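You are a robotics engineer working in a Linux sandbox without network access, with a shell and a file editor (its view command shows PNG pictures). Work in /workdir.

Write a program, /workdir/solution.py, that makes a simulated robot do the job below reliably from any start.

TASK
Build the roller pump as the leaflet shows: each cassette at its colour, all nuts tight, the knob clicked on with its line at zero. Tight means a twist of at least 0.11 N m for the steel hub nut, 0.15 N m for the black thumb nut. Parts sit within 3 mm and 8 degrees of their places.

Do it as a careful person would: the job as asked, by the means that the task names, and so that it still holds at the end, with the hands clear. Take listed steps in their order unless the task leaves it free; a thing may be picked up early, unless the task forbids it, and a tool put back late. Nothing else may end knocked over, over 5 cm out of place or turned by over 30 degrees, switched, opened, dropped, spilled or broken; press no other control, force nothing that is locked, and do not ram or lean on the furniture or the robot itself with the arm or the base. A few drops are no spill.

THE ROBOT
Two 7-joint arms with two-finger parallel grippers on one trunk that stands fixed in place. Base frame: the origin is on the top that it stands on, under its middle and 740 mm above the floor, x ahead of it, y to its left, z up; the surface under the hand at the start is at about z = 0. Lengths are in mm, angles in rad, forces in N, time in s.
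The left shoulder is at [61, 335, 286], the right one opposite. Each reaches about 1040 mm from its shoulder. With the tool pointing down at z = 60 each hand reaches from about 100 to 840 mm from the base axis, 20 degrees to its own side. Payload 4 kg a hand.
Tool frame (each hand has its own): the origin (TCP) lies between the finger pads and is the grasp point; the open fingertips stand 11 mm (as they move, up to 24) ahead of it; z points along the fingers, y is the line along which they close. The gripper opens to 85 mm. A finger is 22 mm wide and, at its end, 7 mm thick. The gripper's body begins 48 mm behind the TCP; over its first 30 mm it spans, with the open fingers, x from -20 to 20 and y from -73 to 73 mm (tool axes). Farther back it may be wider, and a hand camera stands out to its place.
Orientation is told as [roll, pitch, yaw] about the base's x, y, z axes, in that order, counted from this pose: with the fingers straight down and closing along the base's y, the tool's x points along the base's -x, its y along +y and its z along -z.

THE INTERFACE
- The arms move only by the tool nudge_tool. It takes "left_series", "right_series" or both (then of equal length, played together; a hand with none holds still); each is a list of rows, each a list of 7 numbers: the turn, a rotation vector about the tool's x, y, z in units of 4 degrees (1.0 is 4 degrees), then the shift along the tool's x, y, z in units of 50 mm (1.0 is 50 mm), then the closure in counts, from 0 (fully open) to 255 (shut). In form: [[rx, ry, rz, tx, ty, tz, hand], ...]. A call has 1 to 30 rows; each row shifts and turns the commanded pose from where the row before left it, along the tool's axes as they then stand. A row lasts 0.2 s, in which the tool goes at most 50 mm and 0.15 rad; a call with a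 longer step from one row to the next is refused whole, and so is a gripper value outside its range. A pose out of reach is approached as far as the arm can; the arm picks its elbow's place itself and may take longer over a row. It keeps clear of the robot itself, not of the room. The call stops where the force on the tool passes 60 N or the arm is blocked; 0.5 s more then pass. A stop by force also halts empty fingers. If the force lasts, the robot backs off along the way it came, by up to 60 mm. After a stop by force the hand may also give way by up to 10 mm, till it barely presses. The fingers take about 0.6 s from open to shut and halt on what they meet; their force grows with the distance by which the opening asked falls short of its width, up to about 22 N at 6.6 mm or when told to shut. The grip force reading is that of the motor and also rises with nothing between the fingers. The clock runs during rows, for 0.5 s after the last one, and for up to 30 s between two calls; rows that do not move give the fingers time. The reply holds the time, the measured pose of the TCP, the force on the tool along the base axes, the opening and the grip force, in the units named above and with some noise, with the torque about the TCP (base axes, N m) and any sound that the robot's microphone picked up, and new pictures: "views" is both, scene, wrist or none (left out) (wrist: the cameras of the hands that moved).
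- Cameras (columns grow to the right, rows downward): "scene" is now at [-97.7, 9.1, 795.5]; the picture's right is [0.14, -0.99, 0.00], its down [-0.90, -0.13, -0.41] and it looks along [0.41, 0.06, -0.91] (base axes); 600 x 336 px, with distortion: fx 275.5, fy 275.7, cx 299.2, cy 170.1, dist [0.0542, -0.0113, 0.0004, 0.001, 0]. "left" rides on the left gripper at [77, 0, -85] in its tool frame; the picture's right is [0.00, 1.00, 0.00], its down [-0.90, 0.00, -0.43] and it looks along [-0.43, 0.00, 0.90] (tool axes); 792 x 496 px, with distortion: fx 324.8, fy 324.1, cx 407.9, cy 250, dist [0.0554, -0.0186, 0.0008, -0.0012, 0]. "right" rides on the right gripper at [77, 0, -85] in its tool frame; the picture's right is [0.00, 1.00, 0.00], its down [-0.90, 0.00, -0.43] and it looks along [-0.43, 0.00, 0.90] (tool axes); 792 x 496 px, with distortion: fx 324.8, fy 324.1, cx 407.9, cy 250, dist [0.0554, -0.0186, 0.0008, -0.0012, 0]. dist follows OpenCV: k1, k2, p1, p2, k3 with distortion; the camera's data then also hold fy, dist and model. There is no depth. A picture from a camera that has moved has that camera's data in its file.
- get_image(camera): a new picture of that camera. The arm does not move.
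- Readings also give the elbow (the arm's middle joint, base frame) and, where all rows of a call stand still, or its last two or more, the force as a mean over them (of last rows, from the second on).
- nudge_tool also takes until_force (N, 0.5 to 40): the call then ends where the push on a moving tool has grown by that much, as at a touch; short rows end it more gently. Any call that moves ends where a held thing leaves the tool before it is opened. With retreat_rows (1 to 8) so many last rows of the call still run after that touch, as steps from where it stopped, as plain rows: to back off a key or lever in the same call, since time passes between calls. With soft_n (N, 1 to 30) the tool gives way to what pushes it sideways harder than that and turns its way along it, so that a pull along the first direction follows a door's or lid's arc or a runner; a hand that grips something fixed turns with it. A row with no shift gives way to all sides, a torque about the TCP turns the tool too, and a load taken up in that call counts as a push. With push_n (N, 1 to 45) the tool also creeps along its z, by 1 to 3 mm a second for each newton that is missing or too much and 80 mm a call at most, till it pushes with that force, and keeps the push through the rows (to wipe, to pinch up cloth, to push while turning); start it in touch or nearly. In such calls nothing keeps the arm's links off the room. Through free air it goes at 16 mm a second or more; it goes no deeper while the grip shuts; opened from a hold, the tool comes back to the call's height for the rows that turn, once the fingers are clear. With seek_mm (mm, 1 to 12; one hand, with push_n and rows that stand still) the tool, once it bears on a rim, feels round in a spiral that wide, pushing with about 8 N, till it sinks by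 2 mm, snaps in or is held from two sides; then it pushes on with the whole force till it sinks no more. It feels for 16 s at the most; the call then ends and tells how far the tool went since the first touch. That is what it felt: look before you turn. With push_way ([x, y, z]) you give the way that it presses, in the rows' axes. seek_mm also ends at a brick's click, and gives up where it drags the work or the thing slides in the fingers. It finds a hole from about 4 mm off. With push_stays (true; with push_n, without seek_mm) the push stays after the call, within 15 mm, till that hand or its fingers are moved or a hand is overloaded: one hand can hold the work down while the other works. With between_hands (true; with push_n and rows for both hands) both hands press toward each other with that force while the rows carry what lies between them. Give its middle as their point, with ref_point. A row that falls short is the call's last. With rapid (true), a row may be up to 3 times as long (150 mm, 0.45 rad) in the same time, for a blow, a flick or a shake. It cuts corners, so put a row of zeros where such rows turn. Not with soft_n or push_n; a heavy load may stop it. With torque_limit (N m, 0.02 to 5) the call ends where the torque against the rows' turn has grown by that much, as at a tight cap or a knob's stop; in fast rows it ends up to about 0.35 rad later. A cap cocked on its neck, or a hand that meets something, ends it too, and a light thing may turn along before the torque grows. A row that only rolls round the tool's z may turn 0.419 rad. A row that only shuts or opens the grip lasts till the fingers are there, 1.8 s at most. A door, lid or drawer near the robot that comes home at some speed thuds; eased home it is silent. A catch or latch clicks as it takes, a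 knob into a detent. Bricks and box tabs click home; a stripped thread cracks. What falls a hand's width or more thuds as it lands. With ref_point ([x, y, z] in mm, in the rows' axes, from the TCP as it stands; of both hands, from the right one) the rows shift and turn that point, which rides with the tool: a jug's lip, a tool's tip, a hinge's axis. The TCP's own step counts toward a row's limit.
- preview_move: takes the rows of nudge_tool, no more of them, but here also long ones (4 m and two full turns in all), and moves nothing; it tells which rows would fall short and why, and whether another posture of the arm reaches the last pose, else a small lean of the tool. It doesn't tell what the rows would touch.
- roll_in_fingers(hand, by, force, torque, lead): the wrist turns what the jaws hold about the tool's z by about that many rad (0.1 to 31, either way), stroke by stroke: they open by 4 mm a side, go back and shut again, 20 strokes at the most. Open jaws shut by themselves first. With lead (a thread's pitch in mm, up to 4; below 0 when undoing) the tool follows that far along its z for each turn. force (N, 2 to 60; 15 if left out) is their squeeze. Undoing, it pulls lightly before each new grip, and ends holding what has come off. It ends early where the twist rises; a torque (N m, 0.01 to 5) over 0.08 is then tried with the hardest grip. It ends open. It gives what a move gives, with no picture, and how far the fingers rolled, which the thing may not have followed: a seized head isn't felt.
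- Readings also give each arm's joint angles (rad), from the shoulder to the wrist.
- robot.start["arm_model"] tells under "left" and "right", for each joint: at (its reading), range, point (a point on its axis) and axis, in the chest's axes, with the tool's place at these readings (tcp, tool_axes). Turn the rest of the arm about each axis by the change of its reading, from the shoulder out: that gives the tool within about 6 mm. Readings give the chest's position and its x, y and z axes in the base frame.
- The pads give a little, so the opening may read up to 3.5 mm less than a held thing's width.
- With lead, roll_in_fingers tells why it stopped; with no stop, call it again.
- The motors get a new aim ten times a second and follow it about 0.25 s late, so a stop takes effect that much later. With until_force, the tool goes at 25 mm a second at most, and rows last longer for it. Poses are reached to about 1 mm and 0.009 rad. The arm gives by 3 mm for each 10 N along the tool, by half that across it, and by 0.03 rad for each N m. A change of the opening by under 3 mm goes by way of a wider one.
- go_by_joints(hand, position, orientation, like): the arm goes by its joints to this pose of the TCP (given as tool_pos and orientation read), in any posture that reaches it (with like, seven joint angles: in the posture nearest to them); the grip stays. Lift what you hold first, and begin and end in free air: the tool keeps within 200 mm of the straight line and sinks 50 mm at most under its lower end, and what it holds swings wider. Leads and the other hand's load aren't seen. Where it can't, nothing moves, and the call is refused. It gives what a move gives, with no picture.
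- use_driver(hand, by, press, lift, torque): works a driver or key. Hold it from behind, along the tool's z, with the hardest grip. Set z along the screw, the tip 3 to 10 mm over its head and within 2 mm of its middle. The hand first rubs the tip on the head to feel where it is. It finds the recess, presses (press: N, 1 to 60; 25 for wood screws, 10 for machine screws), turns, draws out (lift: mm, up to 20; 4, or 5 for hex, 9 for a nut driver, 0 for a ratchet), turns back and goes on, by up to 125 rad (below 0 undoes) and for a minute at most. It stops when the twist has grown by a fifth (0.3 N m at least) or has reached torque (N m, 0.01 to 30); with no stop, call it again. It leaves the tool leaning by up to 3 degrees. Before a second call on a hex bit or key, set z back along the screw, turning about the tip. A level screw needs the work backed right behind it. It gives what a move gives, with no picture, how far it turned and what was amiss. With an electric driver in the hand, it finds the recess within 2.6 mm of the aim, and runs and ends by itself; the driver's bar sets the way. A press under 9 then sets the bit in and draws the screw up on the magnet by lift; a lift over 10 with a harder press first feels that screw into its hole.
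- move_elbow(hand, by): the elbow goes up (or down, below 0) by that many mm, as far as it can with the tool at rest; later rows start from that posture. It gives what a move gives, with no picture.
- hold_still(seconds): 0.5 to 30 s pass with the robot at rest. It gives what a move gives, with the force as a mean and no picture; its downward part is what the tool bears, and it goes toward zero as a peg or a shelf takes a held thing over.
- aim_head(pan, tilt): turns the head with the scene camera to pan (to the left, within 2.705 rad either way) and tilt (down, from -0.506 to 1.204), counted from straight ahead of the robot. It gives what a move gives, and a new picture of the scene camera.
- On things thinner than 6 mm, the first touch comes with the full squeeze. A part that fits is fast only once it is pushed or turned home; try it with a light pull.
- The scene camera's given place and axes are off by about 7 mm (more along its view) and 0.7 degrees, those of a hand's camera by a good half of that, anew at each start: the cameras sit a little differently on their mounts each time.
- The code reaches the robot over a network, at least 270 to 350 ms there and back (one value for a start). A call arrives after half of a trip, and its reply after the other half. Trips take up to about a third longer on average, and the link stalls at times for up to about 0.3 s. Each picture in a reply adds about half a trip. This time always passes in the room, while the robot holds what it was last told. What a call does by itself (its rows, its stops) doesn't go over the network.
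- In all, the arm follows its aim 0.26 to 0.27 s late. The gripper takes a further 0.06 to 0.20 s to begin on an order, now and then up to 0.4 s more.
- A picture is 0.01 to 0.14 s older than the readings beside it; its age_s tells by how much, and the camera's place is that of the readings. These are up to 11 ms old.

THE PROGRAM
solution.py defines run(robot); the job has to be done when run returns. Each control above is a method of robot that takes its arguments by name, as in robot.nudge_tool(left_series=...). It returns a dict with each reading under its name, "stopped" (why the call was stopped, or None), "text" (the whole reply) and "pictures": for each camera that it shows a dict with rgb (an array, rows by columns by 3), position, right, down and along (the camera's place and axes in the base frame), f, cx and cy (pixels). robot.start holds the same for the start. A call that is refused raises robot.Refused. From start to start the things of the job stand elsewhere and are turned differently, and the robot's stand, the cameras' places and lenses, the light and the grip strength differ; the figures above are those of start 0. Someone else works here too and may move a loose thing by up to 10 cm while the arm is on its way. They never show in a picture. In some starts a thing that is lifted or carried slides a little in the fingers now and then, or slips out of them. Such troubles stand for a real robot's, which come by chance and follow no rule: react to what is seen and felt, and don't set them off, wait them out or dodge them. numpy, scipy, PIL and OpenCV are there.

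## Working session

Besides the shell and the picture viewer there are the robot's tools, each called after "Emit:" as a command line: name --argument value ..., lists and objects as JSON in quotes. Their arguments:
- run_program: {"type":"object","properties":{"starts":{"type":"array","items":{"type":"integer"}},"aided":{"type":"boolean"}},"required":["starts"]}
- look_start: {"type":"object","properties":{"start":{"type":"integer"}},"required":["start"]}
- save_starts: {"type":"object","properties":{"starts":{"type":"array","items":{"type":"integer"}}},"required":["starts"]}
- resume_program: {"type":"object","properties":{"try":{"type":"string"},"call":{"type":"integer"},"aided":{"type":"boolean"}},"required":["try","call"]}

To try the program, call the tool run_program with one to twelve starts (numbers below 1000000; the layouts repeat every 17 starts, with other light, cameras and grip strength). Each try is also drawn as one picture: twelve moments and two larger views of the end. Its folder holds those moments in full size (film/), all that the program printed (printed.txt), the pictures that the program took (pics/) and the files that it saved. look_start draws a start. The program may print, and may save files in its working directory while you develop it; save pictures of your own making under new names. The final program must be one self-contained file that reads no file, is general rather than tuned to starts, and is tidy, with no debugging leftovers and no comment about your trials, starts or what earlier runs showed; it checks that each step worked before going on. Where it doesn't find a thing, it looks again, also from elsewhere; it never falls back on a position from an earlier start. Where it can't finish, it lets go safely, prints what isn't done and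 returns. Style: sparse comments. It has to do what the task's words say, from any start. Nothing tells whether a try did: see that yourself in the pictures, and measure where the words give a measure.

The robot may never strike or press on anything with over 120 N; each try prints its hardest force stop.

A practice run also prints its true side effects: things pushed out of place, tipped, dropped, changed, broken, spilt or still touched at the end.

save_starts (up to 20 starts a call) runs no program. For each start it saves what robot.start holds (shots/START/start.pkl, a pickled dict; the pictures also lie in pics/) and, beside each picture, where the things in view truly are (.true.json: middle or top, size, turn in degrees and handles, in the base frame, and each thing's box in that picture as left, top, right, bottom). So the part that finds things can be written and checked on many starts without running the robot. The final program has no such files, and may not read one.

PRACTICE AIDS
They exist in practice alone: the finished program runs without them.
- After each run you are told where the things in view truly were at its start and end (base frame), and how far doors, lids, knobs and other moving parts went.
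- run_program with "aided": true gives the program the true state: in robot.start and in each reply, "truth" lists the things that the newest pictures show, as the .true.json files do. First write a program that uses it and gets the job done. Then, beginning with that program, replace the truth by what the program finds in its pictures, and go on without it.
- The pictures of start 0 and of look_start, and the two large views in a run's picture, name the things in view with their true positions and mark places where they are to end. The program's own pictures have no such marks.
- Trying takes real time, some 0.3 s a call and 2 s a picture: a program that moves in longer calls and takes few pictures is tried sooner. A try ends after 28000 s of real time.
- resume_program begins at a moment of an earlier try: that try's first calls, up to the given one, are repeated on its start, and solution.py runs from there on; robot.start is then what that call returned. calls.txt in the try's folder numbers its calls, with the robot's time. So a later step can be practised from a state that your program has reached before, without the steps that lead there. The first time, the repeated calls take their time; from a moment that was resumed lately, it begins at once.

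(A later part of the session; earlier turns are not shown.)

View /workdir/runs/002_start3/pics/000_right.png

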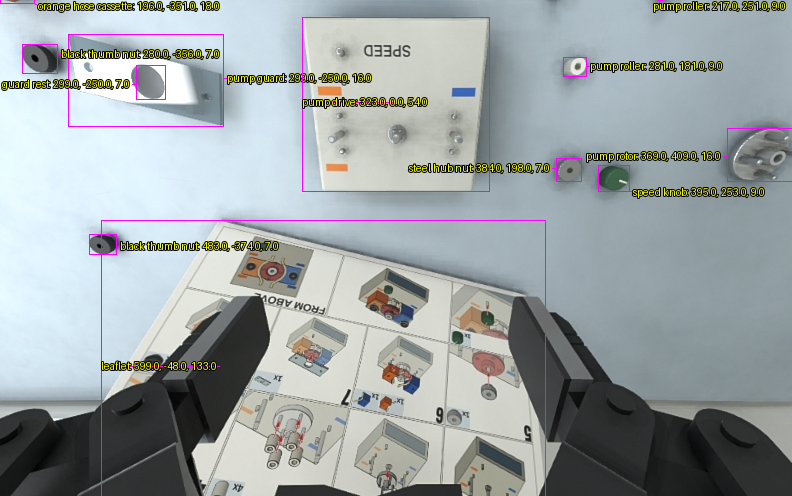

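```bash
mkdir -p /workdir/dev && cd /workdir/dev && cat > lib0.py <<'E'
import pickle
import numpy as np
import cv2
from scipy.spatial.transform import Rotation as Rot

R0 = np.diag([-1.0, 1.0, -1.0])
UNIT_R = np.radians(4.0)
LOG = []

def rot_of(rpy):
    return Rot.from_euler('xyz', rpy).as_matrix() @ R0

def down(yaw=0.0, pitch=0.0, roll=0.0):
    return rot_of([roll, pitch, yaw])

class Arm:
    def __init__(s, robot, name):
        s.robot, s.name = robot, name
        s.take(robot.start)
        s.cp, s.cR = s.p.copy(), s.R.copy()
        s.grip = 0
    def take(s, r):
        s.r = r
        s.p = np.array(r[s.name + '_tool_pos'], float)
        s.R = rot_of(r[s.name + '_orientation'])
        s.f = np.array(r[s.name + '_force'], float)
        s.w = r[s.name + '_width']
        s.q = np.array(r[s.name + '_joint angles'])
    def rows(s, way, step=50.0, turn=0.15):
        out = []
        p, R = s.cp.copy(), s.cR.copy()
        for tp, tR, g in way:
            tp = np.array(tp, float)
            rv = Rot.from_matrix(R.T @ tR).as_rotvec()
            n = int(max(1, np.ceil(np.linalg.norm(tp - p) / (step * 0.98)), np.ceil(np.linalg.norm(rv) / (turn * 0.98))))
            d = (tp - p) / n
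            dR = Rot.from_rotvec(rv / n).as_matrix()
            for _ in range(n):
                out.append([*(rv / n / UNIT_R), *(R.T @ d / 50.0), g])
                p = p + d
                R = R @ dR
        return [[float(x) for x in r] for r in out], p, R
    def go(s, p, R=None, grip=None, step=50.0, views='none', still=0, **kw):
        R = s.cR if R is None else R
        if grip is not None: s.grip = grip
        rows, p, R = s.rows([(p, R, s.grip)], step)
        rows += [[0.0] * 6 + [float(s.grip)]] * still
        while rows:
            last = len(rows) <= 30
            a = dict(kw)
            if last and views != 'none': a['views'] = views
            r = s.robot.nudge_tool(**{s.name + '_series': rows[:30]}, **a)
            rows = rows[30:]
            s.take(r)
            if r['stopped']: break
        s.cp, s.cR = p, R
        if r['stopped']:
            print('STOPPED', r['stopped'])
            s.cp, s.cR = s.p.copy(), s.R.copy()
        return r
    def shot(s, tag):
        r = s.robot.get_image(camera=s.name)
        LOG.append((tag, s.name, {k: v for k, v in r.items()}))
        return r

def cam_pose_for(target, dist, R, row=170):
    """tool position that puts target at the given picture row"""
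    along = np.array([-0.431, 0, 0.902]); dn = np.array([-0.902, 0, -0.431])
    d = along + dn * (row - 250) / 325.0
    d /= np.linalg.norm(d)
    return np.array(target, float) - R @ (np.array([77.0, 0, -85.0]) + d * dist)
E
cat > ex1.py <<'E'

def run(robot):
    L, Rr = Arm(robot, 'left'), Arm(robot, 'right')
    print(robot.start['truth'][:2])
    print([m for m in dir(robot) if not m.startswith('_')])
    def visit(a, tag, tgt, dist, R, row=170):
        p = cam_pose_for(tgt, dist, R, row)
        r = a.go(p, R, still=2)
        print(tag, 'cmd', a.cp.round(1), 'err', (a.p - a.cp).round(2), Rot.from_matrix(a.R @ a.cR.T).as_rotvec().round(4), 'q', a.q, r['t'])
        r = a.shot(tag)
        return r
    # leaflet
    R = down(0, -0.75)
    Rr.go([330, -50, 330], R)
    for zz, xx in ((215, 590), (125, 545)):
        for yy in (60, -60, -180):
            visit(Rr, 'leaf', [xx, yy, zz], 190, R, 170)
    R = down(0, -0.45)
    for yy in (-180, -60, 60):
        visit(Rr, 'leaf', [505, yy, 50], 170, R, 170)
    r = visit(Rr, 'drive', [330, 0, 60], 200, down(0), 130)
    print(r['text']); print(r.keys())
    visit(Rr, 'drive', [350, 0, 60], 160, down(0), 130)
    visit(Rr, 'knobshaft', [270, -55, 60], 125, down(0), 150)
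    visit(Rr, 'drive', [350, 0, 80], 170, down(0, -0.5), 170)
    Rr.go([320, -100, 200], down(0))
    visit(Rr, 'guard', [325, -185, 16], 140, down(0), 130)
    visit(Rr, 'nut', [347, -297, 7], 130, down(0), 150)
    Rr.go([200, -100, 150], down(0))
    visit(Rr, 'blue', [162, -47, 18], 150, down(0), 150)
    Rr.go([350, -300, 250], down(0))
    visit(L, 'rotor', [334, 426, 16], 135, down(0), 100)
    visit(L, 'rotor', [334, 426, 16], 150, down(0, -0.5), 200)
    visit(L, 'plate', [485, 399, 7], 125, down(0), 100)
    visit(L, 'knob', [507, 288, 9], 130, down(0), 150)
    visit(L, 'hub', [390, 249, 7], 130, down(0), 150)
    visit(L, 'roller', [329, 203, 9], 130, down(0), 150)
    pickle.dump(LOG, open('log.pkl', 'wb'))
E
cat lib0.py ex1.py > ../solution.py
```

```text
(no output)
```

Emit:
run_program --starts '[0]' --aided true

```text
start 0: the program ran to its end; ended at 65 s after 48 calls; force stops 0; side effects: none; picture: runs/003_start0/film.png
truly, at the start (base frame, mm): pump rotor middle [334.0, 426.0, 16.0], turned -30.0 degrees; pump roller middle [223.0, 76.0, 9.0], turned -108.0 degrees; pump roller middle [132.0, 201.0, 9.0], turned -133.0 degrees; pump roller middle [329.0, 203.0, 9.0], turned 66.0 degrees; pump roller middle [285.0, 273.0, 9.0], turned -23.0 degrees; rotor plate middle [485.0, 399.0, 7.0], turned 79.0 degrees; blue hose cassette middle [162.0, -47.0, 18.0], turned 67.0 degrees; orange hose cassette middle [81.0, -200.0, 18.0], turned 23.0 degrees; pump guard middle [325.0, -185.0, 16.0], turned -72.0 degrees; steel hub nut middle [390.0, 249.0, 7.0], turned 104.0 degrees; black thumb nut middle [347.0, -297.0, 7.0], turned -173.0 degrees; black thumb nut middle [439.0, -360.0, 7.0], turned -42.0 degrees;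 speed knob middle [507.0, 288.0, 9.0], turned -46.0 degrees; pump drive middle [323.0, 0.0, 54.0], turned -90.0 degrees; leaflet middle [566.0, -59.0, 133.0], turned -94.0 degrees; guard rest middle [325.0, -185.0, 7.0], turned -72.0 degrees
truly, at the end (base frame, mm): pump rotor middle [334.0, 426.0, 16.0], turned -30.0 degrees; pump roller middle [223.0, 76.0, 9.0], turned -108.0 degrees; pump roller middle [132.0, 201.0, 9.0], turned -133.0 degrees; pump roller middle [329.0, 203.0, 9.0], turned 66.0 degrees; pump roller middle [285.0, 273.0, 9.0], turned -23.0 degrees; rotor plate middle [485.0, 399.0, 7.0], turned 79.0 degrees; blue hose cassette middle [162.0, -47.0, 18.0], turned 67.0 degrees; orange hose cassette middle [81.0, -200.0, 18.0], turned 23.0 degrees; pump guard middle [325.0, -185.0, 16.0], turned -72.0 degrees; steel hub nut middle [390.0, 249.0, 7.0], turned 104.0 degrees; black thumb nut middle [347.0, -297.0, 7.0], turned -173.0 degrees; black thumb nut middle [439.0, -360.0, 7.0], turned -42.0 degrees; speed knob middle [507.0, 287.0, 9.0], turned -43.0 degrees; pump drive middle [319.0, -6.0, 54.0], turned -91.0 degrees; guard rest middle [325.0, -185.0, 7.0], turned -72.0 degrees; leaflet middle [566.0, -59.0, 133.0], turned -94.0 degrees
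.449] 12.2
leaf cmd [504.2 -60.  225.1] err [-0.35 -0.6  -1.53] [-0.0022 -0.      0.001 ] q [1.094 0.353 0.304 2.056 1.154 0.473 1.321] 14.6
leaf cmd [ 504.2 -180.   225.1] err [ 0.25 -0.2  -1.23] [-0.0037 -0.     -0.0014] q [0.995 0.209 0.499 2.29  1.555 0.262 1.14 ] 16.9
leaf cmd [ 507.8 -180.   141.8] err [-0.43 -0.5  -0.83] [-0.    -0.002 -0.003] q [ 0.36   0.401 -0.11   2.115  0.843  0.318  1.918] 19.6
leaf cmd [507.8 -60.  141.8] err [ 0.07 -0.2  -0.53] [-0.    -0.002 -0.003] q [ 0.6    0.513 -0.152  1.899  0.805  0.524  1.749] 21.9
leaf cmd [507.8  60.  141.8] err [0.77 0.2  0.67] [-0.    -0.002 -0.003] q [ 0.782  0.668 -0.176  1.59   0.726  0.735  1.719] 24.3
drive cmd [388.6   0.  174.2] err [ 0.98 -0.5  -2.15] [ 0.003 -0.004  0.004] q [ 0.461  0.557 -0.492  1.639  0.298  1.016  2.096] 26.8
taken
dict_keys(['stopped', 'text', 'taken', 'truth', 'pictures'])
drive cmd [412.3   0.  134.3] err [ 1.31  1.3  -1.42] [-0.002  0.004  0.002] q [ 0.457  0.651 -0.466  1.616  0.339  0.96   2.103] 28.8
knobshaft cmd [328.7 -55.   98.6] err [4.14 8.4  7.75] [ 0.033  -0.0161 -0.0047] q [ 0.463  0.511 -0.452  1.998  0.339  0.667  2.012] 31.1
drive cmd [348.2   0.  171.9] err [ 1.16 -2.4  -0.06] [-0.     0.001  0.002] q [ 1.035  0.368 -0.161  2.053  0.857  0.71   1.302] 33.6
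guard cmd [ 389.1 -185.    70.4] err [-4.43 -1.5  -1.81] [0.001 0.003 0.003] q [ 0.035  0.574 -0.513  2.119  0.508  0.572  2.231] 38.0
nut cmd [ 404.9 -297.    50.6] err [-0.93 -0.3   0.51] [0.001 0.003 0.003] q [-0.281  0.607 -0.504  2.161  0.592  0.513  2.47 ] 40.3
blue cmd [217.  -47.   81.4] err [-2.59 -1.4   0.72] [0.    0.    0.001] q [ 0.632  0.501 -0.574  2.213  0.515  0.557  1.548] 44.9
rotor cmd [409.2 426.   66. ] err [ 0.2  -0.9  -0.19] [0. 0. 0.] q [ 0.131  0.565  0.55   2.129 -0.532  0.583 -2.339] 50.5
rotor cmd [335.4 426.   83.6] err [25.66 -1.   -6.07] [ 0.003   0.177  -0.0018] q [-0.92   0.457 -0.623  2.527 -1.096 -0.161 -1.637] 53.6
plate cmd [560.3 399.   47. ] err [ 15.27  -2.   -35.49] [0.0076 0.173  0.0033] q [ 0.257  1.049  0.723  1.389 -0.635  1.129 -2.567] 57.7
knob cmd [564.9 288.   52.6] err [ 17.47   3.3  -41.19] [0.0201 0.1681 0.0082] q [ 0.442  1.052  0.723  1.374 -0.654  1.143 -2.758] 60.0
hub cmd [447.9 249.   50.6] err [ 16.17  -0.3  -24.49] [0.0027 0.171  0.0037] q [ 0.63   0.859  0.717  1.813 -0.679  0.932 -2.707] 62.3
roller cmd [386.9 203.   52.6] err [ 19.87  -1.7  -15.19] [-0.0002  0.171   0.002 ] q [ 0.794  0.775  0.723  1.963 -0.698  0.869 -2.786] 64.5
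```

```bash
cd /workdir/runs/003_start0; ls . pics | head -100; head -c 5000 printed.txt; cat calls.txt | cut -c1-250 | head -20
```

```text
.:
calls.txt
film
film.png
log.pkl
pics
printed.txt
solution.py

pics:
000_left.json
000_left.png
000_right.json
000_right.png
000_scene.json
000_scene.png
003_right.json
003_right.png
006_right.json
006_right.png
008_right.json
008_right.png
011_right.json
011_right.png
013_right.json
013_right.png
015_right.json
015_right.png
018_right.json
018_right.png
020_right.json
020_right.png
022_right.json
022_right.png
025_right.json
025_right.png
027_right.json
027_right.png
029_right.json
029_right.png
032_right.json
032_right.png
035_right.json
035_right.png
038_right.json
038_right.png
041_right.json
041_right.png
045_left.json
045_left.png
048_left.json
048_left.png
050_left.json
050_left.png
053_left.json
053_left.png
055_left.json
055_left.png
057_left.json
057_left.png
[{'name': 'pump rotor', 'centre': [334.0, 426.0, 16.0], 'size': [56.0, 56.0, 32.0], 'yaw': -30.0, 'tilt': 0, 'foot_top_z': [0.0, 32.0]}, {'name': 'pump roller', 'centre': [223.0, 76.0, 9.0], 'size': [15.0, 14.0, 18.0], 'yaw': -108.0, 'tilt': 0, 'foot_top_z': [0.0, 18.0]}]
['Refused', 'start']
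leaf cmd [549.2  60.  315.1] err [-0.25 -1.    0.07] [-0.0022 -0.     -0.    ] q [1.016 0.463 0.103 1.503 0.757 0.841 1.784] 4.6
leaf cmd [549.2 -60.  315.1] err [0.35 0.6  0.57] [-0.0022 -0.     -0.    ] q [0.867 0.269 0.124 1.798 0.81  0.656 1.833] 7.0
leaf cmd [ 549.2 -180.   315.1] err [ 2.55  2.4  -1.03] [-0.0022 -0.     -0.    ] q [0.639 0.117 0.159 1.998 0.761 0.456 2.059] 9.3
leaf cmd [504.2  60.  225.1] err [-0.45  0.3   0.77] [-0.0037 -0.     -0.0004] q [1.166 0.525 0.197 1.731 0.92  0.677 1.449] 12.2
leaf cmd [504.2 -60.  225.1] err [-0.35 -0.6  -1.53] [-0.0022 -0.      0.001 ] q [1.094 0.353 0.304 2.056 1.154 0.473 1.321] 14.6
leaf cmd [ 504.2 -180.   225.1] err [ 0.25 -0.2  -1.23] [-0.0037 -0.     -0.0014] q [0.995 0.209 0.499 2.29  1.555 0.262 1.14 ] 16.9
leaf cmd [ 507.8 -180.   141.8] err [-0.43 -0.5  -0.83] [-0.    -0.002 -0.003] q [ 0.36   0.401 -0.11   2.115  0.843  0.318  1.918] 19.6
leaf cmd [507.8 -60.  141.8] err [ 0.07 -0.2  -0.53] [-0.    -0.002 -0.003] q [ 0.6    0.513 -0.152  1.899  0.805  0.524  1.749] 21.9
leaf cmd [507.8  60.  141.8] err [0.77 0.2  0.67] [-0.    -0.002 -0.003] q [ 0.782  0.668 -0.176  1.59   0.726  0.735  1.719] 24.3
drive cmd [388.6   0.  174.2] err [ 0.98 -0.5  -2.15] [ 0.003 -0.004  0.004] q [ 0.461  0.557 -0.492  1.639  0.298  1.016  2.096] 26.8
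taken
dict_keys(['stopped', 'text', 'taken', 'truth', 'pictures'])
drive cmd [412.3   0.  134.3] err [ 1.31  1.3  -1.42] [-0.002  0.004  0.002] q [ 0.457  0.651 -0.466  1.616  0.339  0.96   2.103] 28.8
knobshaft cmd [328.7 -55.   98.6] err [4.14 8.4  7.75] [ 0.033  -0.0161 -0.0047] q [ 0.463  0.511 -0.452  1.998  0.339  0.667  2.012] 31.1
drive cmd [348.2   0.  171.9] err [ 1.16 -2.4  -0.06] [-0.     0.001  0.002] q [ 1.035  0.368 -0.161  2.053  0.857  0.71   1.302] 33.6
guard cmd [ 389.1 -185.    70.4] err [-4.43 -1.5  -1.81] [0.001 0.003 0.003] q [ 0.035  0.574 -0.513  2.119  0.508  0.572  2.231] 38.0
nut cmd [ 404.9 -297.    50.6] err [-0.93 -0.3   0.51] [0.001 0.003 0.003] q [-0.281  0.607 -0.504  2.161  0.592  0.513  2.47 ] 40.3
blue cmd [217.  -47.   81.4] err [-2.59 -1.4   0.72] [0.    0.    0.001] q [ 0.632  0.501 -0.574  2.213  0.515  0.557  1.548] 44.9
rotor cmd [409.2 426.   66. ] err [ 0.2  -0.9  -0.19] [0. 0. 0.] q [ 0.131  0.565  0.55   2.129 -0.532  0.583 -2.339] 50.5
rotor cmd [335.4 426.   83.6] err [25.66 -1.   -6.07] [ 0.003   0.177  -0.0018] q [-0.92   0.457 -0.623  2.527 -1.096 -0.161 -1.637] 53.6
plate cmd [560.3 399.   47. ] err [ 15.27  -2.   -35.49] [0.0076 0.173  0.0033] q [ 0.257  1.049  0.723  1.389 -0.635  1.129 -2.567] 57.7
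knob cmd [564.9 288.   52.6] err [ 17.47   3.3  -41.19] [0.0201 0.1681 0.0082] q [ 0.442  1.052  0.723  1.374 -0.654  1.143 -2.758] 60.0
hub cmd [447.9 249.   50.6] err [ 16.17  -0.3  -24.49] [0.0027 0.171  0.0037] q [ 0.63   0.859  0.717  1.813 -0.679  0.932 -2.707] 62.3
roller cmd [386.9 203.   52.6] err [ 19.87  -1.7  -15.19] [-0.0002  0.171   0.002 ] q [ 0.794  0.775  0.723  1.963 -0.698  0.869 -2.786] 64.5
1 2.2 s nudge_tool
2 4.6 s nudge_tool
3 5.0 s get_image
4 7.0 s nudge_tool
5 7.3 s get_image
6 9.3 s nudge_tool
7 9.6 s get_image
8 12.2 s nudge_tool
9 12.6 s get_image
10 14.6 s nudge_tool
11 14.9 s get_image
12 16.9 s nudge_tool
13 17.2 s get_image
14 19.6 s nudge_tool
15 19.9 s get_image
16 21.9 s nudge_tool
17 22.2 s get_image
18 24.3 s nudge_tool
19 24.6 s get_image
20 26.8 s nudge_tool
```

View /workdir/runs/003_start0/film.png

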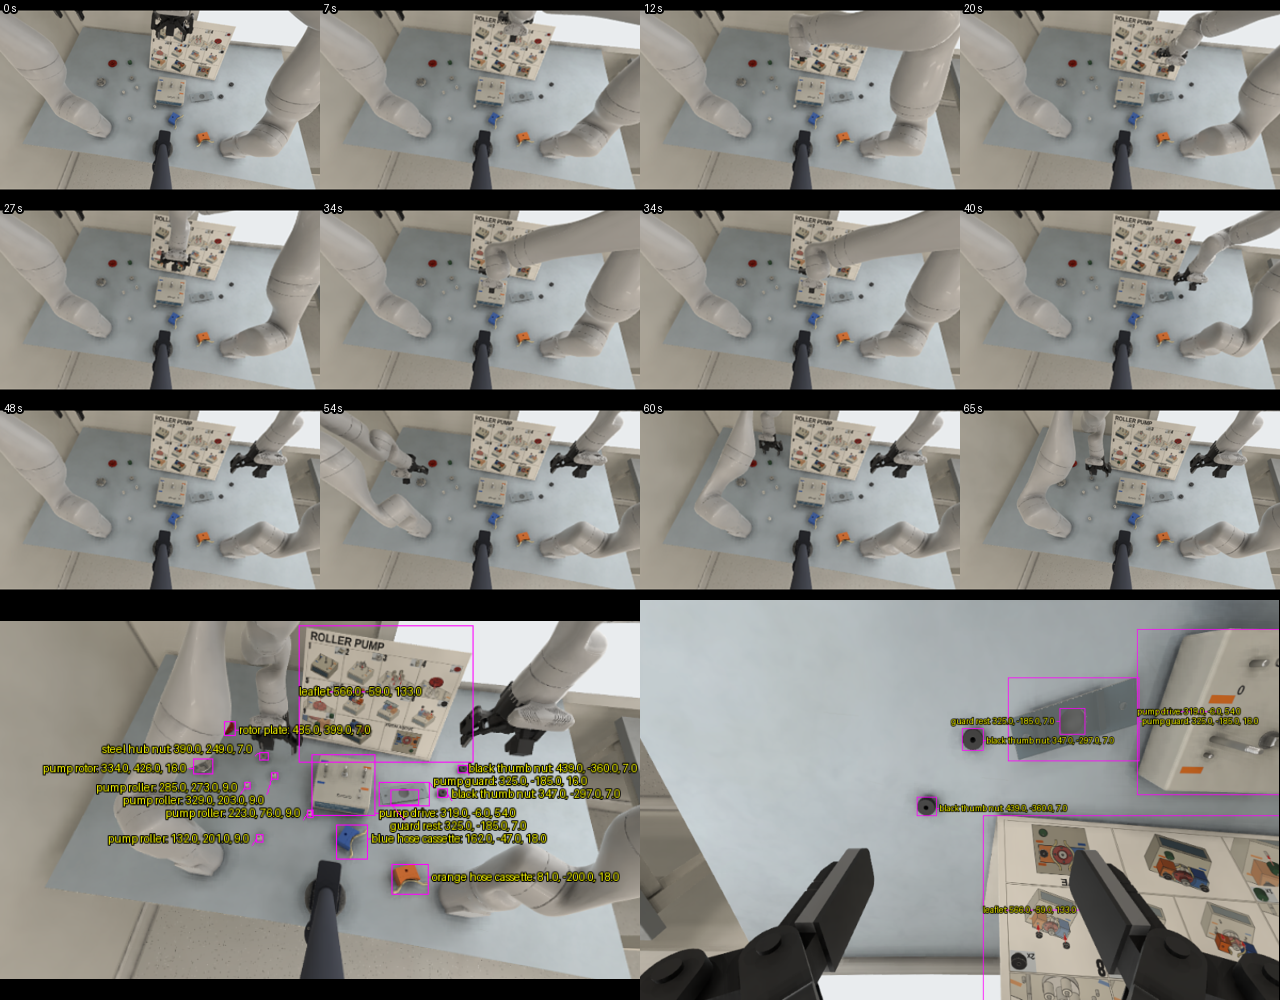

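```bash
cd /workdir/runs/003_start0/pics; python3 -c "
import cv2, numpy as np
def ld(n): return cv2.imread(n+'.png')[::-1,::-1]
for k,ns in enumerate([['003_right','006_right','008_right','011_right'],['013_right','015_right','018_right','020_right']]):
    im=[ld(n) for n in ns]
    cv2.imwrite(f'/tmp/l{k}.png',cv2.resize(np.vstack([np.hstack(im[:2]),np.hstack(im[2:])]),None,fx=1.25,fy=1.25,interpolation=cv2.INTER_CUBIC))
"
```

```text
(no output)
```

View /tmp/l0.png

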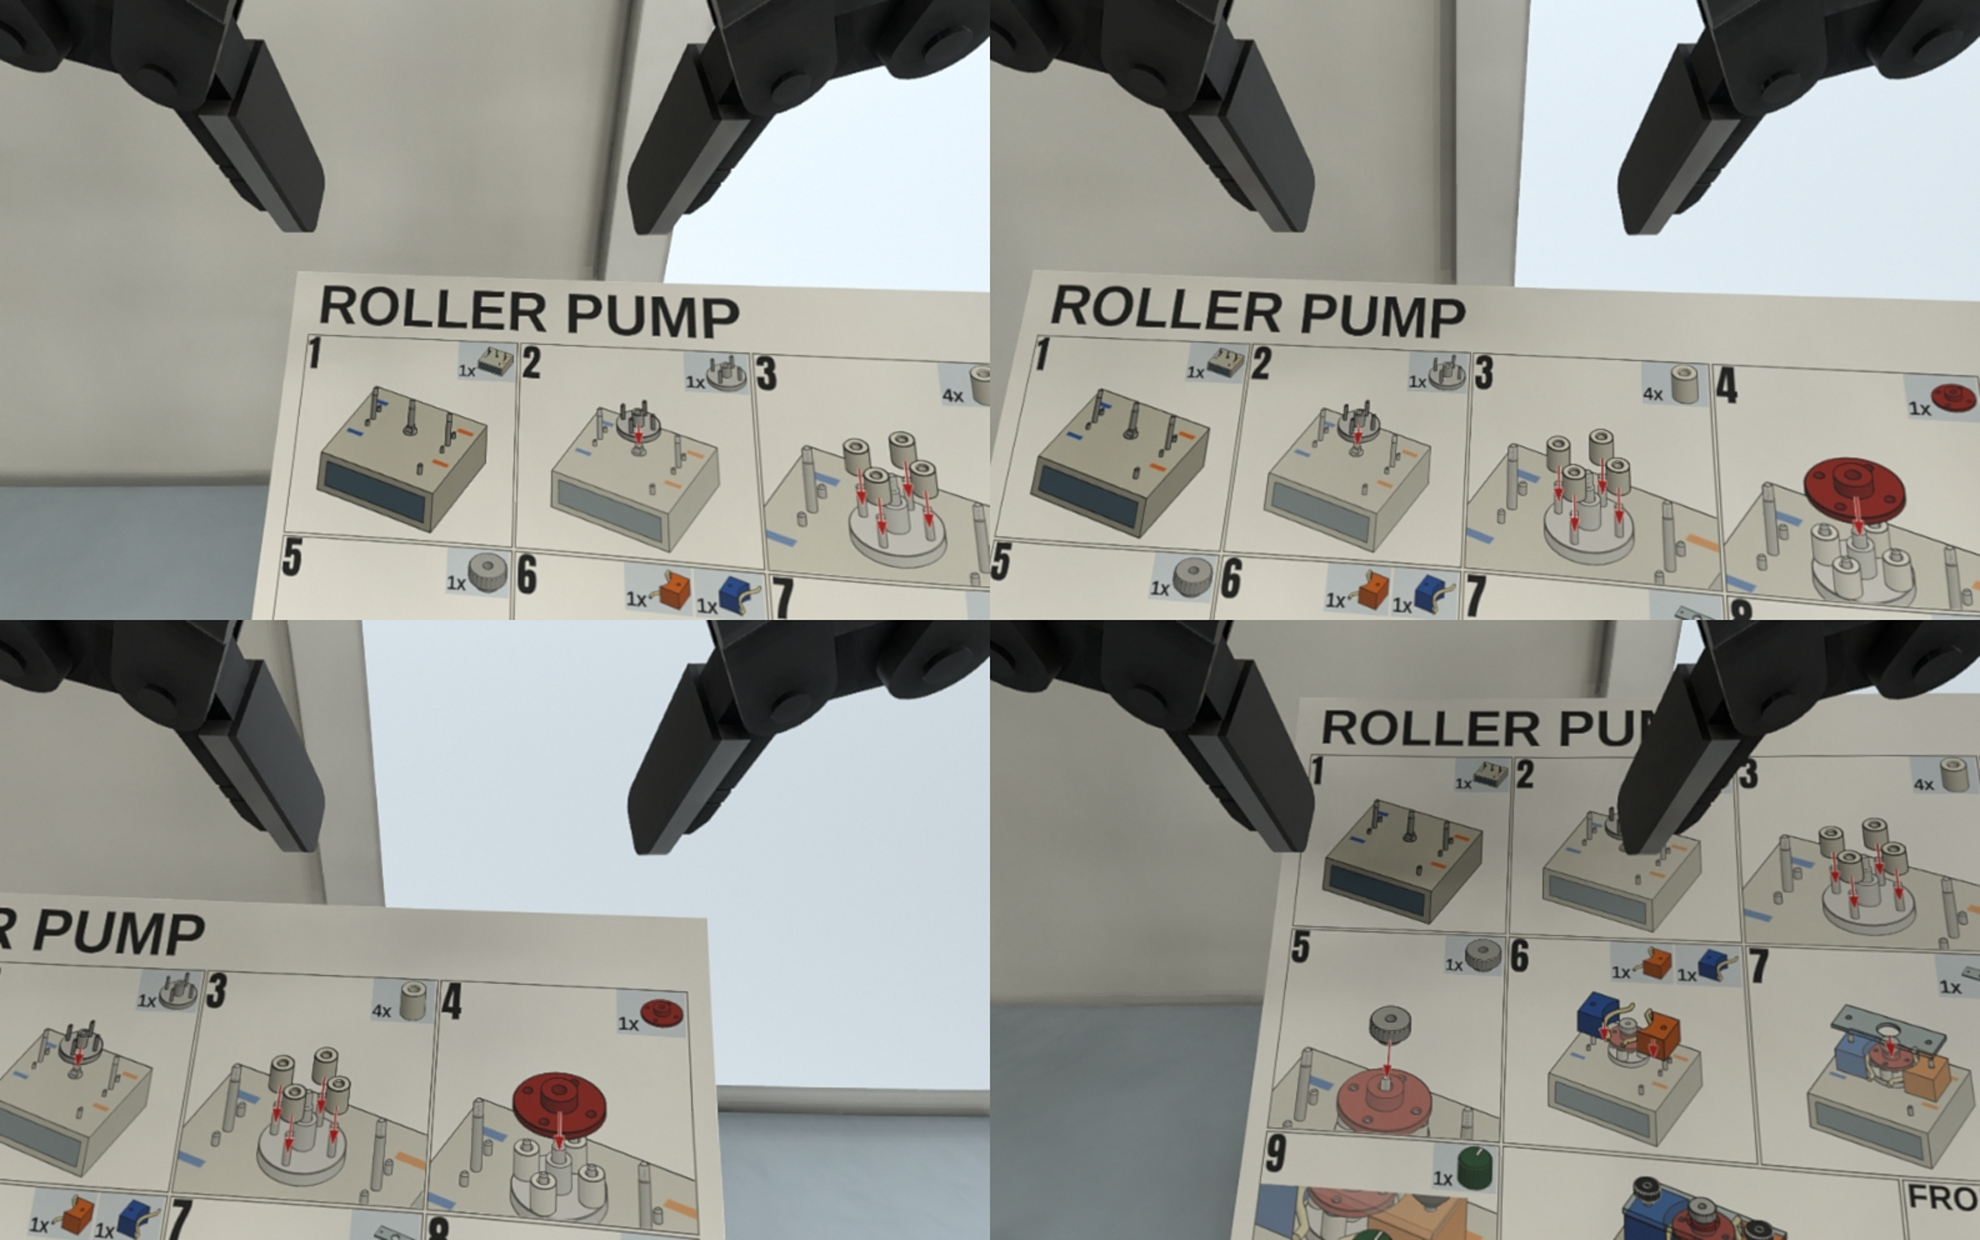

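View /tmp/l1.png

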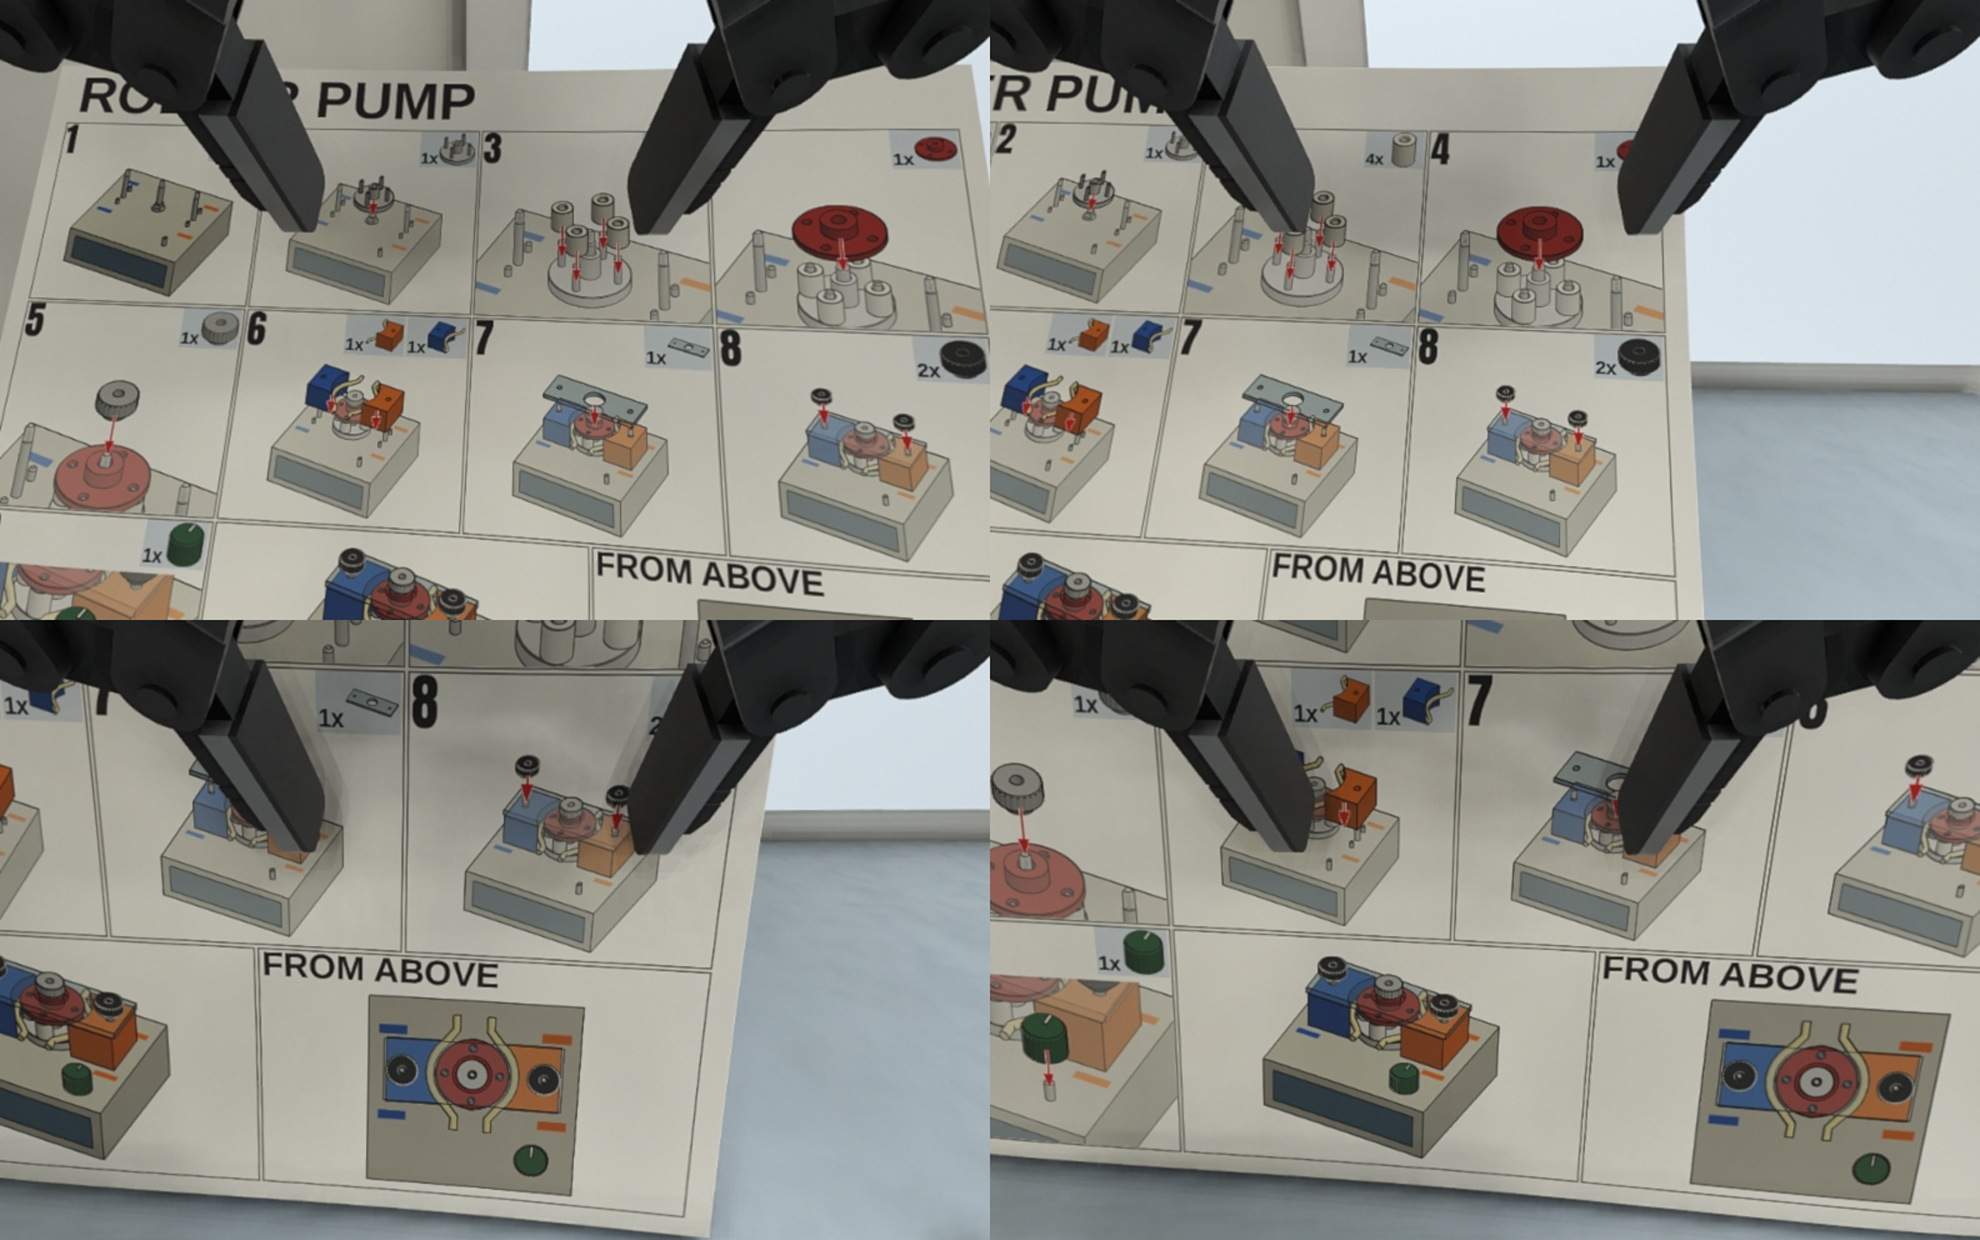

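```bash
cd /workdir/runs/003_start0/pics; python3 -c "
import cv2, numpy as np
def ld(n): return cv2.imread(n+'.png')
for k,ns in enumerate([['027_right','032_right','035_right','041_right'],['045_left','048_left','038_right','029_right']]):
    im=[ld(n)[0:330,130:690] for n in ns]
    cv2.imwrite(f'/tmp/l{k}.png',cv2.resize(np.vstack([np.hstack(im[:2]),np.hstack(im[2:])]),None,fx=1.7,fy=1.7,interpolation=cv2.INTER_CUBIC))
"
```

```text
(no output)
```

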